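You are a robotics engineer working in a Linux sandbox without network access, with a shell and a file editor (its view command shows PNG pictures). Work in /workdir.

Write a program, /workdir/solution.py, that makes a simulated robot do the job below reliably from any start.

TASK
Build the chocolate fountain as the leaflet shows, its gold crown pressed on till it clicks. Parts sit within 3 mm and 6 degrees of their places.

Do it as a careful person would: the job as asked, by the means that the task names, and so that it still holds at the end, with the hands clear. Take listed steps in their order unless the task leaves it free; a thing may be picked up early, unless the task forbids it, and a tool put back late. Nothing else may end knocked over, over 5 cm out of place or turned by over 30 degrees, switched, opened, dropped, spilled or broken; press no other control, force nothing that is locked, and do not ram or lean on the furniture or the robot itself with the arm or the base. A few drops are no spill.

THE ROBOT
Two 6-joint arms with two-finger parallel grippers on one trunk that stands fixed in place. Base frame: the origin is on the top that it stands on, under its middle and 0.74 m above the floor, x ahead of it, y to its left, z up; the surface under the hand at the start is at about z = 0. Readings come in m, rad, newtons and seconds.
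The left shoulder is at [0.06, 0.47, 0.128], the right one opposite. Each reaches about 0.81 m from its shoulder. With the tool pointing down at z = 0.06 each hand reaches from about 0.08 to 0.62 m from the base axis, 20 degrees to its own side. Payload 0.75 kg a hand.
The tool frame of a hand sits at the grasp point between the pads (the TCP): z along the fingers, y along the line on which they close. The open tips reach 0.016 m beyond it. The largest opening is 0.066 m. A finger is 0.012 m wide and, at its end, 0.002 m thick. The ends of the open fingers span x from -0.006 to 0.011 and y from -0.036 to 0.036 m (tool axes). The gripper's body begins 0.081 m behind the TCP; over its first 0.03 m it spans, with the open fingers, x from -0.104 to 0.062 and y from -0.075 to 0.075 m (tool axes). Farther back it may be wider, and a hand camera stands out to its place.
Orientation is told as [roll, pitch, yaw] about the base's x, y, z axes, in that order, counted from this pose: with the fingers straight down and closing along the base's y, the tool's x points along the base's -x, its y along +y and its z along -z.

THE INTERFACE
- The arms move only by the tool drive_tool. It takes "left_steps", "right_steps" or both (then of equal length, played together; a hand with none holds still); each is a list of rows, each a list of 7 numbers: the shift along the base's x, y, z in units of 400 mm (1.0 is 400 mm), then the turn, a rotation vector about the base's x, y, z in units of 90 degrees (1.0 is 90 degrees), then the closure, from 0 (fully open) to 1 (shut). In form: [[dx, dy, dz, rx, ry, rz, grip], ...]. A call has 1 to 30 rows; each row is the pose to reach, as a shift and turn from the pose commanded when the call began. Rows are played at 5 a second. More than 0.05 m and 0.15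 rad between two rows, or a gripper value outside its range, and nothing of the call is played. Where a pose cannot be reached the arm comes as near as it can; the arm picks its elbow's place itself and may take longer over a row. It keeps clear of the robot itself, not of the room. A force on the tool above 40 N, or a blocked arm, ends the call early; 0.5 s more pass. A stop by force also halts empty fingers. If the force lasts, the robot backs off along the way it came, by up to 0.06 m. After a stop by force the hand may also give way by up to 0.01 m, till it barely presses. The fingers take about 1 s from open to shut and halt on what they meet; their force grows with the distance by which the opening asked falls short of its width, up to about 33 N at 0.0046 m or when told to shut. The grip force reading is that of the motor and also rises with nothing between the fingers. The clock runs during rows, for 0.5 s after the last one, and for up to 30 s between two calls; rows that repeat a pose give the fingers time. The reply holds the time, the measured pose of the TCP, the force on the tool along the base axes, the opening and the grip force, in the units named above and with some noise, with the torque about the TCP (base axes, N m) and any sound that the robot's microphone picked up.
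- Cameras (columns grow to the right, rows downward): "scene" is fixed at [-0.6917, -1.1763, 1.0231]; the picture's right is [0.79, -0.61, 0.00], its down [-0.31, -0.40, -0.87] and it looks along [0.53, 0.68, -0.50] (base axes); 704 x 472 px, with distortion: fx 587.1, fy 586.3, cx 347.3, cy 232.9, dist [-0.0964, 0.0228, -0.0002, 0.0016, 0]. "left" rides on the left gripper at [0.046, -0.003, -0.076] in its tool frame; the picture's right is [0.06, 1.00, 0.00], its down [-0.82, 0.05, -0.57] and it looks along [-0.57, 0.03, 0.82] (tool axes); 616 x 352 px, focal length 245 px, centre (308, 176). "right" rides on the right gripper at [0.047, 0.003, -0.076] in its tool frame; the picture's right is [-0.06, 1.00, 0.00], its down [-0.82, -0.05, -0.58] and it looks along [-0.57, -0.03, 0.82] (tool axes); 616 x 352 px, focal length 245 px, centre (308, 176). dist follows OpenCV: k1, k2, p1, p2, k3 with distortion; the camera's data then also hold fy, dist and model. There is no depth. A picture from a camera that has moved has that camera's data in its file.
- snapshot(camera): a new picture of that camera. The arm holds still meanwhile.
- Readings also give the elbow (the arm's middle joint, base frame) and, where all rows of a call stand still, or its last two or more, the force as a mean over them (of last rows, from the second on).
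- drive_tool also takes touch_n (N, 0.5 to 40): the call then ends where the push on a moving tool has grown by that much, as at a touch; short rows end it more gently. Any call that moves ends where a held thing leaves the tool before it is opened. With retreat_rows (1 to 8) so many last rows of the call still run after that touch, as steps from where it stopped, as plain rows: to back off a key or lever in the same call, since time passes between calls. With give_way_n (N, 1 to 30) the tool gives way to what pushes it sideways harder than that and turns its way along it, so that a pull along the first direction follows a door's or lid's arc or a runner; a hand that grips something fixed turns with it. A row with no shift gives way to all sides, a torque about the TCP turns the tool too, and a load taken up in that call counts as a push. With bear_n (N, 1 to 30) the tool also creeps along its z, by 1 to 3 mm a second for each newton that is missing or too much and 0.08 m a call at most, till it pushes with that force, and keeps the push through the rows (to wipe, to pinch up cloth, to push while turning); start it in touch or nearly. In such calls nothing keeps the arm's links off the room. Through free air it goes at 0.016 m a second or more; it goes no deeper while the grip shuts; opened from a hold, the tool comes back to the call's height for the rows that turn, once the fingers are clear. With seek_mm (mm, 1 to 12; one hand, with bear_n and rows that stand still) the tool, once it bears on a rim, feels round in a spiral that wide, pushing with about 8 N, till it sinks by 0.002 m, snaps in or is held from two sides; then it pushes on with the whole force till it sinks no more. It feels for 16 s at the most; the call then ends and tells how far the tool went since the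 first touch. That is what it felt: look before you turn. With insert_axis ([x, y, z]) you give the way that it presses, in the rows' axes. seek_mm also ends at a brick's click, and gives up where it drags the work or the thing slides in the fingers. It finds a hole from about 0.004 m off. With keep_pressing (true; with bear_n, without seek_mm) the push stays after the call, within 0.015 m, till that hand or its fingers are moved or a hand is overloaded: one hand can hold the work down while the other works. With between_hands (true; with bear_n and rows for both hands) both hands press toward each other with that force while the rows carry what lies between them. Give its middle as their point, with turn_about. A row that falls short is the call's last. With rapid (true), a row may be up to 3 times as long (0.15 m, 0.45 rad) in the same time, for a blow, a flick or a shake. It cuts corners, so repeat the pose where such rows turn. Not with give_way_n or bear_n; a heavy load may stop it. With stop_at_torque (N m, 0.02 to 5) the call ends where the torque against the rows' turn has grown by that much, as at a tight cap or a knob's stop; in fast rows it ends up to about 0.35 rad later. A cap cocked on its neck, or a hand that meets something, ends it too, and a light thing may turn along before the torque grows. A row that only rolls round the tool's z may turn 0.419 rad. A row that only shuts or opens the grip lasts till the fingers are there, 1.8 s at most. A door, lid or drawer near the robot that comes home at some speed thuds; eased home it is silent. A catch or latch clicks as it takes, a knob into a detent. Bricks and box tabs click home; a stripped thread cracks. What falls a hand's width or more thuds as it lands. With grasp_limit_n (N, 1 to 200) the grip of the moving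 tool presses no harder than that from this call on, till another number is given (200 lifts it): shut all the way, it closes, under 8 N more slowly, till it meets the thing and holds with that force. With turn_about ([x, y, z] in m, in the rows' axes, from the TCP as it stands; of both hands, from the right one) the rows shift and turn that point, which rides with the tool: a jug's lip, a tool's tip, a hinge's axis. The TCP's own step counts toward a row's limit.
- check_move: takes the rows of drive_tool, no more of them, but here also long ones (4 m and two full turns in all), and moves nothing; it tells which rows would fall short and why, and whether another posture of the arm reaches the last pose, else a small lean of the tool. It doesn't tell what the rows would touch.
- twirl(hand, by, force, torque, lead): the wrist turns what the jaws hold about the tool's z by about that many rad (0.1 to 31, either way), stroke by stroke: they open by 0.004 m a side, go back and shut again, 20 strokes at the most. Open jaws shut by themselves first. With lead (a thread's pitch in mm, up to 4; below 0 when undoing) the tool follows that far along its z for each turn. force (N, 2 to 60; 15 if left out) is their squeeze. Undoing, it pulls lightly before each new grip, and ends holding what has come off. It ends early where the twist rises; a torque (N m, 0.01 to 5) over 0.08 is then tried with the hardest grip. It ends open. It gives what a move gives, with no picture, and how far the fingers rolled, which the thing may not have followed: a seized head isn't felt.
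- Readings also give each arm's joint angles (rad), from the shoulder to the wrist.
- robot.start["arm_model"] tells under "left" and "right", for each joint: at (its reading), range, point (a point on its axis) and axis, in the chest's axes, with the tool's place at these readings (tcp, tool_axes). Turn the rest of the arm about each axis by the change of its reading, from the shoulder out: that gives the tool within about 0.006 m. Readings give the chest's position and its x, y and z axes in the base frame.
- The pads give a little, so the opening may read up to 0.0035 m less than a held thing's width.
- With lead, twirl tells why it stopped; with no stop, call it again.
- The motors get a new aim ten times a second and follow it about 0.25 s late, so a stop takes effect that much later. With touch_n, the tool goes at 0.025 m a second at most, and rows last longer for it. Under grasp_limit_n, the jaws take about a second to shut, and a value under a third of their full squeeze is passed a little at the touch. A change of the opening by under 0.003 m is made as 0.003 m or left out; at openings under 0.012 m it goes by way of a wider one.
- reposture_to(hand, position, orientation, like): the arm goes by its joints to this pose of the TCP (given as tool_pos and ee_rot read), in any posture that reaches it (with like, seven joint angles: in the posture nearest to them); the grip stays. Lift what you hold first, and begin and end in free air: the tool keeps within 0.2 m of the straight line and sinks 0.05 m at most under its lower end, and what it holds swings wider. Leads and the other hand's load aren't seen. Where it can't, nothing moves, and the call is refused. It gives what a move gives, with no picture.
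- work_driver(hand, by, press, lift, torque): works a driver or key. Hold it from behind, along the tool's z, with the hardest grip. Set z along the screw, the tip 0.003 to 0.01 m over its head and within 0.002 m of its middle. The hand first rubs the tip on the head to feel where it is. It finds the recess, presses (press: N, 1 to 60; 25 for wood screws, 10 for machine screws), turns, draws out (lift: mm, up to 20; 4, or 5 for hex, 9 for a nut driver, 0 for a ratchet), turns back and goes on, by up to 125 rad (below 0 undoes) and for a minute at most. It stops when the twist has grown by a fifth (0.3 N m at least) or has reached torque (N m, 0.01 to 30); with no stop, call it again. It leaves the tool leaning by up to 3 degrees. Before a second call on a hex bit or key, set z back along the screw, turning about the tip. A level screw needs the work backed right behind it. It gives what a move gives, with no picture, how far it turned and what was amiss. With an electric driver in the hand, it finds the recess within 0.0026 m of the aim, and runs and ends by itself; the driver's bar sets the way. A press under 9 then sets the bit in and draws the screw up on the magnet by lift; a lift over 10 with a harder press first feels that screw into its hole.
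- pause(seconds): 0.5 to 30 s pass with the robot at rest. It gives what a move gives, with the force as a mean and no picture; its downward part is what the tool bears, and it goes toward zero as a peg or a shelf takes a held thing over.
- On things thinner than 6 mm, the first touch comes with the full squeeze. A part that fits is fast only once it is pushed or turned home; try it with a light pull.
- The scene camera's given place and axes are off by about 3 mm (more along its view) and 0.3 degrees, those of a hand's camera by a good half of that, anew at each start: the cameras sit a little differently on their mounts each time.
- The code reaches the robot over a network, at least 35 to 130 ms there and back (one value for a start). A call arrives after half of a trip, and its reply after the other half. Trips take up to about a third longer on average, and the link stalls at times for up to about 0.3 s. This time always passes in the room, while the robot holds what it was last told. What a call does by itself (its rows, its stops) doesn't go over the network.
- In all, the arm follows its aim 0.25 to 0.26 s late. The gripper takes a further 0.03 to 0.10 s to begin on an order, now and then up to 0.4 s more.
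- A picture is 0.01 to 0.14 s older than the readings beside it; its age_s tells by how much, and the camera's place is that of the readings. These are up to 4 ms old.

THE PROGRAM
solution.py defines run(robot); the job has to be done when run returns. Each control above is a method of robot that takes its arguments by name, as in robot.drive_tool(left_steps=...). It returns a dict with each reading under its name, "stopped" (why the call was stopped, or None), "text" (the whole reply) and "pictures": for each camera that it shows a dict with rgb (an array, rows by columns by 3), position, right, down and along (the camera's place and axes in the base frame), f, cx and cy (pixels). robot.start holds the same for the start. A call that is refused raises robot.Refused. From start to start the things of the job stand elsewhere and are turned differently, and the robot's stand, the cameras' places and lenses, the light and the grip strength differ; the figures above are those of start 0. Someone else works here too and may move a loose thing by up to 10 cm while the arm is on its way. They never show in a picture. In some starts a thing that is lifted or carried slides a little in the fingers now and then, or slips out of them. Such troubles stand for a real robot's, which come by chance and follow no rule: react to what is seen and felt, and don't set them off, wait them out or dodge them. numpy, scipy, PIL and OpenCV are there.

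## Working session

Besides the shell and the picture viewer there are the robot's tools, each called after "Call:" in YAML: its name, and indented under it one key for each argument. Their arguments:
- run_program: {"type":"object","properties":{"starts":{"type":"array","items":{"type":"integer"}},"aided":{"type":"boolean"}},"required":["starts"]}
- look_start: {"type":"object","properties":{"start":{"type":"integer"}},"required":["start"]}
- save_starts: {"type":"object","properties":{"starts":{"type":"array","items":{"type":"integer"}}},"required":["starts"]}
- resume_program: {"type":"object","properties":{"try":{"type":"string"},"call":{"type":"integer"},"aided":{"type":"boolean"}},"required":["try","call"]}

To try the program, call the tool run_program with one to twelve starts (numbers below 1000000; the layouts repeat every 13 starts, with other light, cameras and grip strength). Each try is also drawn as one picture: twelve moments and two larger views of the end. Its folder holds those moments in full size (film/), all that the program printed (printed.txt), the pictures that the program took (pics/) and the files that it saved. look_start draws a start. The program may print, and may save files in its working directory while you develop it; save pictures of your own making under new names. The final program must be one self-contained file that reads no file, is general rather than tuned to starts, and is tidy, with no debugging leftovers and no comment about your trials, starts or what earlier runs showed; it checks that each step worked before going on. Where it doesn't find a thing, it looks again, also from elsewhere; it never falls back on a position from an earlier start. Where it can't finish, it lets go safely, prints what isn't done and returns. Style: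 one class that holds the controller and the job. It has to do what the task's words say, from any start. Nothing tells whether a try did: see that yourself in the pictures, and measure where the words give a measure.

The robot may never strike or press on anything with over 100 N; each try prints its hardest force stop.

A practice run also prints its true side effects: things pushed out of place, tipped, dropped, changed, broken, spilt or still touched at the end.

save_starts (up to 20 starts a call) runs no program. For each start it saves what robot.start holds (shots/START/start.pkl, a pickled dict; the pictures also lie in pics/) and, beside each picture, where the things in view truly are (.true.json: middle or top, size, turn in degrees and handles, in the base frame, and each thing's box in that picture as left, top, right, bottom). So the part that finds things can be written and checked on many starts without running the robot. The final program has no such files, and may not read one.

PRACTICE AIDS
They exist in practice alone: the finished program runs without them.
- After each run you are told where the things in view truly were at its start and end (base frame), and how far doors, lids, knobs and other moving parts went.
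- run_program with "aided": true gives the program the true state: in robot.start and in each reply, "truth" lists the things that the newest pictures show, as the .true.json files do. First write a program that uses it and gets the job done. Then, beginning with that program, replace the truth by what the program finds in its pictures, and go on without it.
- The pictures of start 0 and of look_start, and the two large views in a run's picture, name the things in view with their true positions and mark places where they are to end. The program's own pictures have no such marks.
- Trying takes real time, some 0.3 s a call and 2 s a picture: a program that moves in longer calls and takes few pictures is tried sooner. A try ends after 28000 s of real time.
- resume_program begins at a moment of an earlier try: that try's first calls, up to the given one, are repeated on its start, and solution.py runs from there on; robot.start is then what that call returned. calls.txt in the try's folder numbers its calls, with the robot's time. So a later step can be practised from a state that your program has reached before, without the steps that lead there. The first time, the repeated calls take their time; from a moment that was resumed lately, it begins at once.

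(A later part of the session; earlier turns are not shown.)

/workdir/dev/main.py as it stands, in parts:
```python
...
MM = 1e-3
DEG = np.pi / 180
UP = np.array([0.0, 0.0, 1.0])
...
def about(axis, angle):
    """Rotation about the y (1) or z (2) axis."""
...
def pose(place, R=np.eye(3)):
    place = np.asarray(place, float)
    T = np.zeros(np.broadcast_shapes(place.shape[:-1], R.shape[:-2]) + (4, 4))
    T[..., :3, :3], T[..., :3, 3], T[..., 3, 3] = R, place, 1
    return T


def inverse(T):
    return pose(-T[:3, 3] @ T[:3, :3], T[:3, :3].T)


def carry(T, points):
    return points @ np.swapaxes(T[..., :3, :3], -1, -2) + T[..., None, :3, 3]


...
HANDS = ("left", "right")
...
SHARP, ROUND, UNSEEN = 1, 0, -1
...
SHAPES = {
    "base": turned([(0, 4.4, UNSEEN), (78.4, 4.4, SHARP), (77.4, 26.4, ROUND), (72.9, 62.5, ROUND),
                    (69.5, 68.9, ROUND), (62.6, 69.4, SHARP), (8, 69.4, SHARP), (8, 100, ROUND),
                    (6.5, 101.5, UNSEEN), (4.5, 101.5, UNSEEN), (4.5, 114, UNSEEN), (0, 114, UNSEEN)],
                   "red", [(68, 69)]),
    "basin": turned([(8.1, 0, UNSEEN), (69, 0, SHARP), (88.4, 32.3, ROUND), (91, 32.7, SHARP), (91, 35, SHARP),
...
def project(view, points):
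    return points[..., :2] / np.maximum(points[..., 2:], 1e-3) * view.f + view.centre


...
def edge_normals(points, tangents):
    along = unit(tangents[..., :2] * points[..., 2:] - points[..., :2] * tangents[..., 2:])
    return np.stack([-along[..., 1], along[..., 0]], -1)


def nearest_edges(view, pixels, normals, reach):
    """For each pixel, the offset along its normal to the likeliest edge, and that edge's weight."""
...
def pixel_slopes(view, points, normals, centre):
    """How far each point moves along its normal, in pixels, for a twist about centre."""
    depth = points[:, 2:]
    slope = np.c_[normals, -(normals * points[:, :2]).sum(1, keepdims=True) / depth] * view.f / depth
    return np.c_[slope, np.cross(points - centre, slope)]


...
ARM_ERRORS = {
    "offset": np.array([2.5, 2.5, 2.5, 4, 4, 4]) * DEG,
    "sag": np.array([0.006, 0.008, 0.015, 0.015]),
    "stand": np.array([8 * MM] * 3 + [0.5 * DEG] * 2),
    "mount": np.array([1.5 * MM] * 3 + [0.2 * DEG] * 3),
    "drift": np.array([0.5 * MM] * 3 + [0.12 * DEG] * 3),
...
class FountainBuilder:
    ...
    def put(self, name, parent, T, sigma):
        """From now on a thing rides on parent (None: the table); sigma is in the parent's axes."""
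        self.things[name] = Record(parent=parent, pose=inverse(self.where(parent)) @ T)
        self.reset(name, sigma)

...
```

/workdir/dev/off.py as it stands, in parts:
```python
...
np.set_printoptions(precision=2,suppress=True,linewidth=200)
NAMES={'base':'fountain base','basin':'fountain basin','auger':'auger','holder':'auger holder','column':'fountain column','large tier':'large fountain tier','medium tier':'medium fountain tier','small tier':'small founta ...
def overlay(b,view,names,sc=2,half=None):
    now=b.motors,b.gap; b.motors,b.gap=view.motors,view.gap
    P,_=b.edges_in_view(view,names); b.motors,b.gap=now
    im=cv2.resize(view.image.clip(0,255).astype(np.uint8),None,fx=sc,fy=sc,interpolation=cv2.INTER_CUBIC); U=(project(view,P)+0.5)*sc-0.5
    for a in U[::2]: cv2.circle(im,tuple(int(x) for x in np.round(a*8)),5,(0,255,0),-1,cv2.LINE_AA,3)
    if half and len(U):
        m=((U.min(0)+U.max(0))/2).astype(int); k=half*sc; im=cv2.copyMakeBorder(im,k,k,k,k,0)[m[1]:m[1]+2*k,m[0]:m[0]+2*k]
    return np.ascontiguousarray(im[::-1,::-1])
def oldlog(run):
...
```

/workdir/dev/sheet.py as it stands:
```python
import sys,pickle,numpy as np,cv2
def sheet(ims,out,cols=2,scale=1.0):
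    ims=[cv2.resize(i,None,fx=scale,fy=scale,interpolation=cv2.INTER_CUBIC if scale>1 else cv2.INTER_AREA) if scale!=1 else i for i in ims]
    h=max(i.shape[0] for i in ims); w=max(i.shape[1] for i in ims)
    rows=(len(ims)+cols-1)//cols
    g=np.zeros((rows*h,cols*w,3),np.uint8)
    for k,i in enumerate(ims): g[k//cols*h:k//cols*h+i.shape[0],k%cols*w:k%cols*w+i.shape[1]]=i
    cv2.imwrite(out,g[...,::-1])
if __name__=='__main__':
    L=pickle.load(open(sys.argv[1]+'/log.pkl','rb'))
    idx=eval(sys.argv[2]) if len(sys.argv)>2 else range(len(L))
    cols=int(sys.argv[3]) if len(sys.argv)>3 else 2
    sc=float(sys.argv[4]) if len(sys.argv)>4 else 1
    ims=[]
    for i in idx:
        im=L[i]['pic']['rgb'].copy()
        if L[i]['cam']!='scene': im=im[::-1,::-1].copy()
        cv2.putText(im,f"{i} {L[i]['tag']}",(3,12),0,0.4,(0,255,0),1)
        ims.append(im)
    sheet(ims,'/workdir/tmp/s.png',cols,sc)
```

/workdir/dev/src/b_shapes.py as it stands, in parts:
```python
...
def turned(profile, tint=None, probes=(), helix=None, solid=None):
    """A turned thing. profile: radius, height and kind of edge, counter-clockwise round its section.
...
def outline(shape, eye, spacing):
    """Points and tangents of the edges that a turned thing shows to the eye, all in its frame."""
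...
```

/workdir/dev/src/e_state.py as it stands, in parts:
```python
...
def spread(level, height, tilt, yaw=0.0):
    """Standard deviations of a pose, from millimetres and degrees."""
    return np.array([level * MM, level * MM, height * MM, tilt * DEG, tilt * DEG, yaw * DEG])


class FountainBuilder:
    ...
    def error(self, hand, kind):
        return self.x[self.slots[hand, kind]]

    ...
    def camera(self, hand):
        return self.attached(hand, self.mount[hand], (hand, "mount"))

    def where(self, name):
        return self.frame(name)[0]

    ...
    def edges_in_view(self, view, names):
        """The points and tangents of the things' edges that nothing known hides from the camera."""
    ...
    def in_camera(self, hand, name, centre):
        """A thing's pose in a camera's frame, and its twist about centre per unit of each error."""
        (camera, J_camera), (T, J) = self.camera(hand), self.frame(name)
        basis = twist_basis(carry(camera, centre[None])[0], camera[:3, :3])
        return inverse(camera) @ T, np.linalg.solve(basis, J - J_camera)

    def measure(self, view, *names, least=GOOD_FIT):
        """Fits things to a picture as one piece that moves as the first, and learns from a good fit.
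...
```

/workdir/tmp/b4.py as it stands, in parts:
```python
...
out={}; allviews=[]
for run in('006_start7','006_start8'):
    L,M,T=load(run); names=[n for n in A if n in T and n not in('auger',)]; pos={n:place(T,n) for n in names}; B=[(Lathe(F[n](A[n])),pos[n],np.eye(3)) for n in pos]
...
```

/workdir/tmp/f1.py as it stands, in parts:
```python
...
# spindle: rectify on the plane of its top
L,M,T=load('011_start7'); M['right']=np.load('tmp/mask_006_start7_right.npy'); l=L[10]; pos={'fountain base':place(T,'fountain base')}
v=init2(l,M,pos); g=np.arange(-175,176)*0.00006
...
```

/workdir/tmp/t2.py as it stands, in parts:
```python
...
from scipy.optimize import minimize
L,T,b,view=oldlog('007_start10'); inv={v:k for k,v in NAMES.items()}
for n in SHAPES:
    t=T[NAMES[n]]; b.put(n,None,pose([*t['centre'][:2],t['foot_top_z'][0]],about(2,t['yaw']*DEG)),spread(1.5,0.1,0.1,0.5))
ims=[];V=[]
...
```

View /workdir/tmp/s.png

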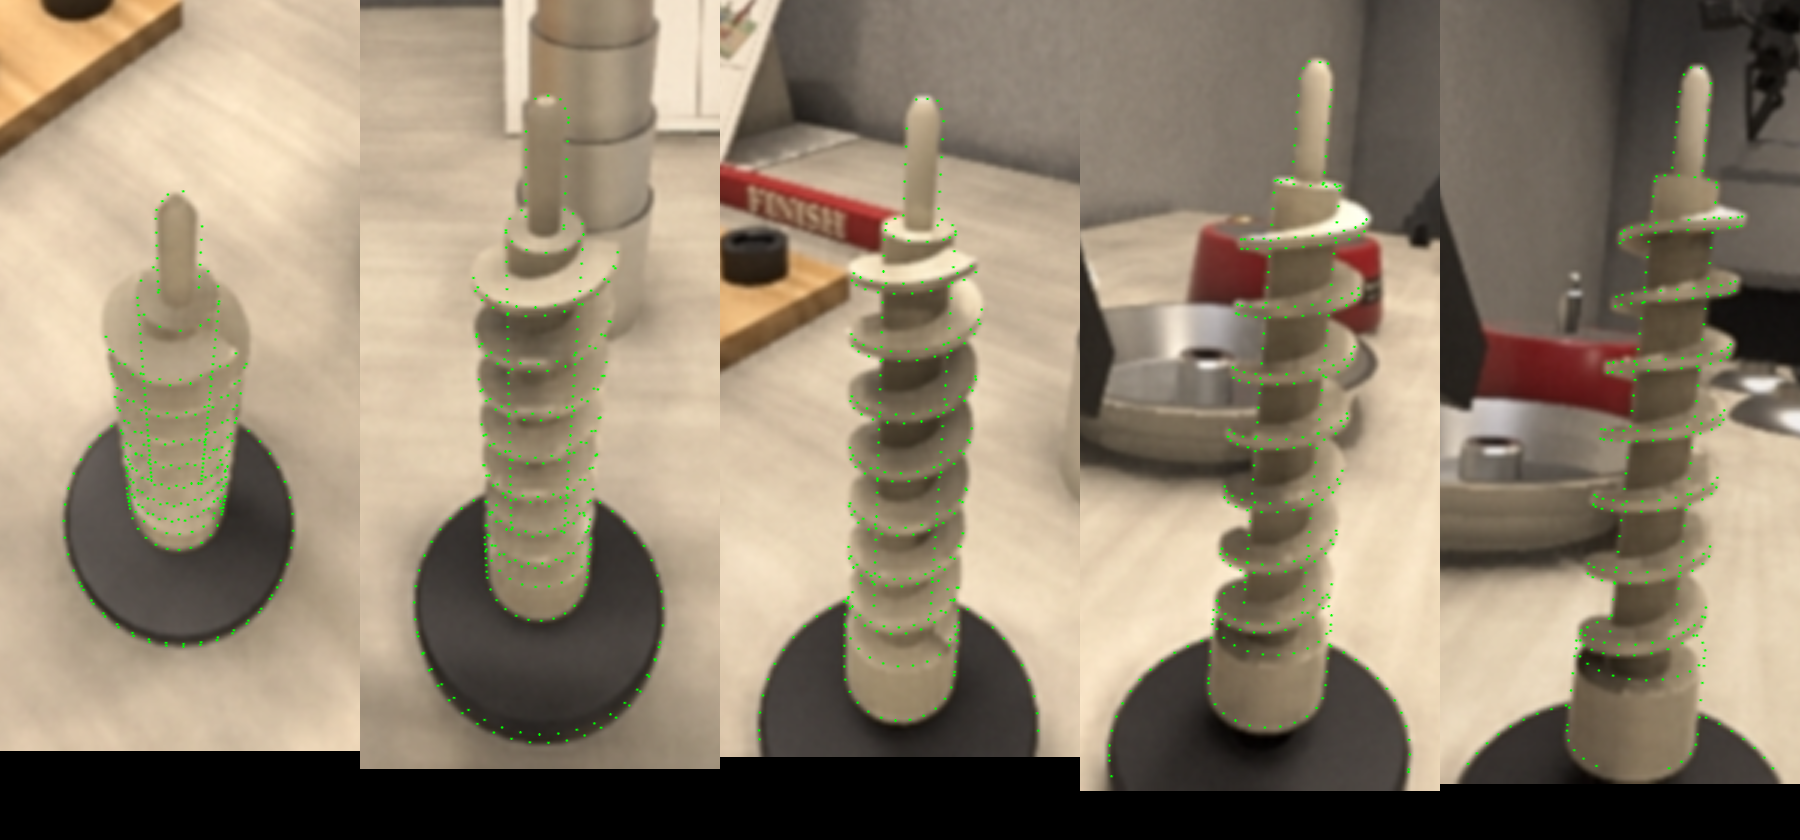

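```bash
cd /workdir; cat > dev/sba.py <<'E'
from off import *
import json,os
from scipy.spatial import cKDTree
U,S,Rr=UNSEEN,SHARP,ROUND
def tierp(R,H,a,k):
    ri=a[k+'ri']; ro=ri+a['wall']; zc=H-a[k+'c']
    dome=[(R+(ro-R)*t,a[k+'z0']+(zc-a[k+'z0'])*t*(1+(1-t)*(a[k+'b']+a[k+'b2']*(1-2*t))),Rr) for t in (0,0.08,0.18,0.3,0.45,0.6,0.8)]
    return turned([(R-2,0,U),(R,0,S)]+dome+[(ro,zc,S),(ro,H,S),(ri,H,S),(ri,H-a['in'],S),(ro,H-a['in']-.1,U),(.75*R,.55*zc,U)])
PAR={
'base':(dict(z0=4.4,r0=78.4,r1=78.5,z1=12,r15=77.4,r2=72.9,z2=62.5,r3=69.5,z3=68.9,rp=62.6,zp=69.4,rs=8,zs=100),
  lambda a:turned([(0,a['z0'],U),(a['r0'],a['z0'],S),(a['r1'],a['z1'],Rr),(a['r15'],35,Rr),(a['r2'],a['z2'],Rr),(a['r3'],a['z3'],Rr),(a['rp'],a['zp'],S),(a['rs'],a['zp'],S),(a['rs'],a['zs'],Rr),(6.5,101.5,U),(4.5,101.5,U),(4.5,114,U),(0,114,U)],'red',[(68,69)])),
'basin':(dict(rh=8.1,rb=69,rw=88.4,zw=32.3,zl=32.7,rr=85.4,rf=68.7,zf=6.5,zg=3.8,rs=15.4,zs=30,ch=1.8,R=91,H=35),
  lambda a:turned([(a['rh'],0,U),(a['rb'],0,S),(a['rw'],a['zw'],Rr),(a['R'],a['zl'],S),(a['R'],a['H'],S),(a['rr'],a['H'],S),(a['rf'],a['zf'],S),(a['rf']-4,a['zg'],U),(a['rs'],a['zg'],S),(a['rs'],a['zs']-a['ch'],Rr),(a['rs']-a['ch'],a['zs'],S),(a['rh'],a['zs'],S)])),
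'holder':(dict(R=36,h=6),lambda a:turned([(0,0,U),(a['R'],0,S),(a['R'],a['h'],S),(8,a['h']+.1,U),(8,20,U),(0,20,U)],'dark',[(27,6)])),
'auger':(dict(rb=13.5,hb=18,rc=7,zc=120,rp=3,zp=142,rt=2,H=145,rh=13.3,pitch=14.2,t0=114.6,t1=116.7),
  lambda a:turned([(0,0,U),(a['rb'],0,S),(a['rb'],a['hb'],S),(a['rc'],a['hb']+.1,U),(a['rc'],a['zc'],S),(a['rp'],a['zc'],Rr),(a['rp'],a['zp'],Rr),(a['rt'],a['H'],Rr),(0,a['H'],U)],helix=(a['rh']*MM,a['pitch']*MM,6.75,(a['t0']*MM,a['t1']*MM)),solid=[(0,0),(13.5,0),(13.5,116),(7,116),(7,120),(3,120),(3,145),(0,145)])),
'column':(dict(ri=16,r0=26.5,z1=58,r1=24,z2=93,r2=21.5,z3=125,r3=19,H=155),
  lambda a:turned([(a['ri'],0,U),(a['r0'],0,S),(a['r0'],a['z1'],S),(a['r1'],a['z1'],S),(a['r1'],a['z2'],S),(a['r2'],a['z2'],S),(a['r2'],a['z3'],S),(a['r3'],a['z3'],S),(a['r3'],a['H'],S),(a['ri'],a['H'],S)])),
'crown':(dict(rb=23,z1=17,R=29,H=26,rt=26,rl=20,zl=15,rh=16,zh=12),
  lambda a:turned([(20,0,U),(a['rb'],0,S),(a['rb'],a['z1'],Rr),(a['R'],a['H'],S),(a['rt'],a['H'],S),(a['rl'],a['z1'],Rr),(a['rl'],a['zl'],S),(a['rh'],a['zl'],S),(a['rh'],a['zh'],S),(20,a['zh'],U)],'gold',[(24,22)])),
'guide':(dict(rh=3.5,rb=14.1,z1=7.7,R=18.5,z2=10.7,rk=10,H=34),
  lambda a:turned([(a['rh'],0,U),(a['rb'],0,S),(a['rb'],a['z1'],U),(a['R'],a['z1'],S),(a['R'],a['z2'],S),(a['rk'],a['z2'],Rr),(a['rk'],a['H'],S),(a['rh'],a['H'],S)],'dark',[(14,10.7),(6,34)])),
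}
for n,R,H,ri in (('large tier',68,34,24.5),('medium tier',55,31,22),('small tier',43,28,19.5)):
    PAR[n]=(dict(R=R,H=H,ri=ri,wall=3,c=11,z0=1,b=1.33,b2=0.7,**{'in':14}),lambda a:tierp(a['R'],a['H'],a,''))
def solve(sets,names,iters=(2.5,2,2,1.5,1.5,1.5),sig=1.0):
    """sets: list of (builder, [(view,[names], things-snapshot or None)])"""
    keys=[(n,k) for n in names for k in PAR[n][0]]; a0=np.array([PAR[n][0][k] for n,k in keys],float); K=len(keys)
    pri=np.array([1/(0.15 if k in('b','b2','pitch') else 0.25 if k in('R','H') else sig)**2 for n,k in keys])
    for reach in iters:
        for n in names: SHAPES[n]=PAR[n][1](PAR[n][0])
        D={(n,k):PAR[n][1]({**PAR[n][0],k:PAR[n][0][k]+0.003}) for n,k in keys}
        Hs=np.diag(pri); gs=pri*(a0-[PAR[n][0][k] for n,k in keys]); back=[]; sc={}
        for b,views,P0 in sets:
            N=len(b.x); free=np.diag(P0)>0
            for h in HANDS: free[b.slots[h,'drift']]=False; b.x[b.slots[h,'drift']]=0
            H=np.zeros((N+K,N+K)); g=np.zeros(N+K); H[:N,:N]=np.diag(np.where(free,1/np.maximum(np.diag(P0),1e-30),1e20)); g[:N]=-np.diag(H)[:N]*b.x; vb=[]
            for v,ns in views:
                b.motors,b.gap=v.motors,v.gap; sl=b.slots[v.hand,'drift']; dr=getattr(v,'dr',np.zeros(6)); b.x[sl]=dr; Js=[];es=[];ws=[]
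                for n in ns:
                    X,t=b.edges_in_view(v,[n])
                    if len(X)<30: continue
                    nn=edge_normals(X,t); e,w=nearest_edges(v,project(v,X),nn,reach); c=X.mean(0); T,J=b.in_camera(v.hand,n,c); sl6=pixel_slopes(v,X,nn,c)
                    sc.setdefault(n,[]).append((w*(abs(e)<0.7)).mean())
                    if (w*(abs(e)<1.5)).mean()<0.3: continue
                    Jx=np.zeros((len(X),N+K)); Jx[:,:N]=sl6@J; eye=inverse(T)[:3,3]; sp=2.5*np.linalg.norm(eye-UP*SHAPES[n].height/2)/v.f
                    for i,key in enumerate(keys):
                        if key[0]==n:
                            Y=carry(T,outline(D[key],eye,sp)[0]); d,j=cKDTree(Y).query(X); Jx[:,N+i]=(sl6[:,:3]*(Y[j]-X)).sum(1)/0.003*(d<2e-5*(30 if key[1] in('b','b2','pitch') else 1))
                    Js.append(Jx);es.append(e);ws.append(w/(1+(e/(0.3*reach))**2)/1.5**2)
                b.x[sl]=0
                if not Js: continue
                J=np.vstack(Js);e=np.concatenate(es);w=np.concatenate(ws); Jd=J[:,sl].copy(); J[:,sl]=0; Pd=np.diag(1/(ARM_ERRORS['drift']*0.7)**2)
                A=np.linalg.inv(Jd.T@(Jd*w[:,None])+Pd); B=Jd.T@(J*w[:,None]); gd=Jd.T@(w*e)-Pd@dr
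                H+=J.T@(J*w[:,None])-B.T@A@B; g+=J.T@(w*e)-B.T@A@gd; vb.append((v,dr,A,B,gd))
            Sx=np.linalg.solve(H[:N,:N],np.c_[H[:N,N:],g[:N]]); Hs+=H[N:,N:]-H[N:,:N]@Sx[:,:-1]; gs+=g[N:]-H[N:,:N]@Sx[:,-1]; back.append((b,Sx,vb))
        da=np.linalg.solve(Hs,gs)
        for (n,k),d in zip(keys,da): PAR[n][0][k]+=d
        for b,Sx,vb in back:
            dx=Sx[:,-1]-Sx[:,:-1]@da; b.x+=dx
            for v,dr,A,B,gd in vb: v.dr=dr+A@(gd-B@np.r_[dx,da])
        print({n:round(float(np.mean(s)),2) for n,s in sc.items()})
    sd=dict(zip(keys,np.sqrt(np.diag(np.linalg.inv(Hs)))))
    for n in names: SHAPES[n]=PAR[n][1](PAR[n][0]); print(n,' '.join(f"{k}={v:.2f}({sd[n,k]:.2f})" for k,v in PAR[n][0].items()))
E
cat > tmp/t3.py <<'E'
import sys; sys.path.insert(0,'dev')
from sba import *
sets=[]; inv={v:k for k,v in NAMES.items()}
for n in PAR: SHAPES[n]=PAR[n][1](PAR[n][0])
for run in ('007_start10','006_start7','006_start8'):
    L,T,b,view=oldlog(run)
    for n in SHAPES:
        if NAMES[n] not in T: continue
        t=T[NAMES[n]]; b.put(n,None,pose([*t['centre'][:2],t['foot_top_z'][0]],about(2,t['yaw']*DEG)),spread(0.5,0.1,0.05,0.3))
    if run[2]=='7': print({n:T[NAMES[n]]['size'] for n in SHAPES})
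    P0=b.P.copy(); V=[]
    for i,l in enumerate(L[:-1] if run[2]=='7' else L[::3]):
        v=view(l); n=inv.get(l['tag'],'base'); b.measure(v,'holder' if n=='auger' else n,least=0.5)
        cam=b.camera(v.hand)[0][:3,3]; V.append((v,[m for m in b.things if np.linalg.norm(b.where(m)[:3,3]-cam)<0.36]))
    sets.append((b,V,P0))
solve(sets,list(PAR),(4,3,3,2,2,2,1.5,1.5,1.5))
b,V,_=sets[0]; ims=[]
for i,ns in ((22,['base']),(21,['base']),(14,['base']),(10,['auger','holder']),(9,['auger','holder']),(4,['basin']),(26,['medium tier']),(44,['crown'])):
    v=V[i][0]; b.x[b.slots[v.hand,'drift']]=v.dr; ims.append(overlay(b,v,ns,3,80))
sheet(ims,'tmp/s.png',4)
for b,V,_ in sets:
    print(np.std([v.dr for v,_ in V if hasattr(v,'dr')],0)*1e3)
    for h in HANDS: print(*[b.error(h,k)*1e3 for k in ('offset','sag','stand','mount')])
E
time python3 tmp/t3.py
```

```text
{'base': [0.16, 0.16, 0.115], 'basin': [0.182, 0.182, 0.035], 'holder': [0.072, 0.072, 0.033], 'auger': [0.027, 0.027, 0.145], 'column': [0.053, 0.053, 0.155], 'large tier': [0.136, 0.136, 0.034], 'medium tier': [0.11, 0.11, 0.031], 'small tier': [0.086, 0.086, 0.028], 'crown': [0.058, 0.058, 0.026], 'guide': [0.037, 0.037, 0.034]}
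{'base': 0.68, 'basin': 0.61, 'column': 0.61, 'holder': 0.6, 'auger': 0.28, 'large tier': 0.58, 'medium tier': 0.62, 'small tier': 0.53, 'guide': 0.41, 'crown': 0.39}
{'base': 0.65, 'basin': 0.7, 'column': 0.7, 'holder': 0.78, 'auger': 0.41, 'large tier': 0.77, 'medium tier': 0.7, 'small tier': 0.68, 'guide': 0.54, 'crown': 0.61}
{'base': 0.75, 'basin': 0.76, 'column': 0.71, 'holder': 0.84, 'auger': 0.48, 'large tier': 0.79, 'medium tier': 0.78, 'small tier': 0.69, 'guide': 0.58, 'crown': 0.63}
{'base': 0.79, 'basin': 0.78, 'column': 0.72, 'holder': 0.86, 'auger': 0.53, 'large tier': 0.8, 'medium tier': 0.78, 'small tier': 0.69, 'guide': 0.58, 'crown': 0.64}
{'base': 0.8, 'basin': 0.78, 'column': 0.72, 'holder': 0.85, 'auger': 0.57, 'large tier': 0.8, 'medium tier': 0.78, 'small tier': 0.7, 'guide': 0.58, 'crown': 0.63}
{'base': 0.81, 'basin': 0.78, 'column': 0.73, 'holder': 0.85, 'auger': 0.58, 'large tier': 0.8, 'medium tier': 0.78, 'small tier': 0.69, 'guide': 0.58, 'crown': 0.63}
{'base': 0.82, 'basin': 0.78, 'column': 0.73, 'holder': 0.85, 'auger': 0.58, 'large tier': 0.81, 'medium tier': 0.78, 'small tier': 0.69, 'guide': 0.58, 'crown': 0.63}
{'base': 0.82, 'basin': 0.77, 'column': 0.73, 'holder': 0.84, 'auger': 0.59, 'large tier': 0.8, 'medium tier': 0.78, 'small tier': 0.69, 'guide': 0.58, 'crown': 0.63}
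{'base': 0.82, 'basin': 0.77, 'column': 0.73, 'holder': 0.84, 'auger': 0.59, 'large tier': 0.8, 'medium tier': 0.78, 'small tier': 0.69, 'guide': 0.58, 'crown': 0.63}
base z0=0.45(0.22) r0=77.80(0.12) r1=77.87(0.10) z1=11.97(0.92) r15=76.35(0.08) r2=72.42(0.08) z2=63.37(0.27) r3=69.15(0.13) z3=69.43(0.19) rp=62.31(0.05) zp=69.90(0.15) rs=7.91(0.04) zs=100.40(0.29)
basin rh=8.14(0.11) rb=68.73(0.27) rw=89.08(0.52) zw=31.82(0.44) zl=32.77(0.14) rr=85.31(0.08) rf=68.97(0.08) zf=6.17(0.17) zg=3.92(0.29) rs=15.45(0.09) zs=29.93(0.17) ch=1.67(0.13) R=90.90(0.08) H=34.90(0.13)
holder R=35.78(0.07) h=7.55(0.22)
auger rb=13.73(0.07) hb=17.46(0.25) rc=6.90(0.03) zc=119.92(0.21) rp=3.00(0.08) zp=141.98(0.69) rt=1.53(0.34) H=145.05(0.20) rh=13.57(0.09) pitch=14.00(0.02) t0=114.97(0.17) t1=117.02(0.17)
column ri=15.66(0.07) r0=26.44(0.05) z1=58.04(0.12) r1=23.92(0.06) z2=93.01(0.14) r2=21.41(0.06) z3=125.02(0.15) r3=18.92(0.05) H=155.01(0.14)
crown rb=23.01(0.12) z1=15.85(0.38) R=29.08(0.06) H=26.15(0.16) rt=26.00(0.07) rl=20.10(0.06) zl=15.19(0.20) rh=15.96(0.06) zh=10.14(0.24)
guide rh=3.42(0.08) rb=13.77(0.24) z1=7.81(0.21) R=18.48(0.06) z2=10.79(0.19) rk=9.98(0.05) H=33.93(0.16)
large tier R=67.32(0.10) H=33.89(0.12) ri=24.41(0.05) wall=2.91(0.06) c=11.16(0.10) z0=0.82(0.28) b=1.33(0.03) b2=1.02(0.08) in=13.41(0.12)
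medium tier R=54.62(0.11) H=30.94(0.14) ri=21.88(0.05) wall=3.02(0.05) c=11.11(0.13) z0=0.50(0.31) b=1.37(0.04) b2=0.97(0.10) in=13.25(0.13)
small tier R=42.70(0.10) H=28.08(0.09) ri=19.36(0.05) wall=2.96(0.05) c=10.82(0.14) z0=0.46(0.33) b=1.35(0.04) b2=0.84(0.09) in=13.39(0.14)
[0.1  0.13 0.15 0.38 0.33 0.32]
[ 11.72   5.11  -6.73 -35.87  25.84  14.04] [-0.1   0.34  0.78 -1.45] [ 3.66 -1.8  -0.37  2.69 -2.01] [-0.73  2.18 -0.99  0.85 -0.49 -0.58]
[-1.89  3.48  0.24 -2.87 36.   14.99] [-0.27 -0.07  0.15 -1.68] [ 6.9   1.11 -0.04  0.92 -1.66] [ 0.31  0.43  2.34 -2.49  1.81 -0.4 ]
[0.12 0.07 0.07 0.33 0.33 0.23]
[  7.51  -5.71   4.12 -10.51 -38.55   2.84] [0.49 0.44 1.89 0.71] [-4.05 -0.13  0.74  0.97 -3.05] [-0.84  0.24  0.05 -1.08  0.93 -0.05]
[ -9.53 -11.71   7.67  16.66  47.26  27.88] [ 0.32 -1.72  2.94 -2.34] [ 6.21  0.81 -0.79  0.14  5.16] [ 1.12  0.88 -0.09 -0.5   3.64 -0.18]
[0.09 0.08 0.09 0.27 0.28 0.15]
[ -6.29  -1.82 -13.53  23.02 -12.41  41.54] [ 0.4   2.07 12.13  7.02] [-3.43  1.16  2.18 -3.9   3.32] [ 0.77 -0.33 -1.86 -0.19  0.92 -0.04]
[  2.47   1.98 -14.21  85.13 -12.29   2.51] [-0.28 -0.84 -2.28 -3.84] [  7.27 -12.75  -1.78   1.12   8.01] [ 1.21 -0.56  0.53  1.02  2.85  0.16]
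real	1m3.184s
user	1m59.612s
sys	0m0.675s
```

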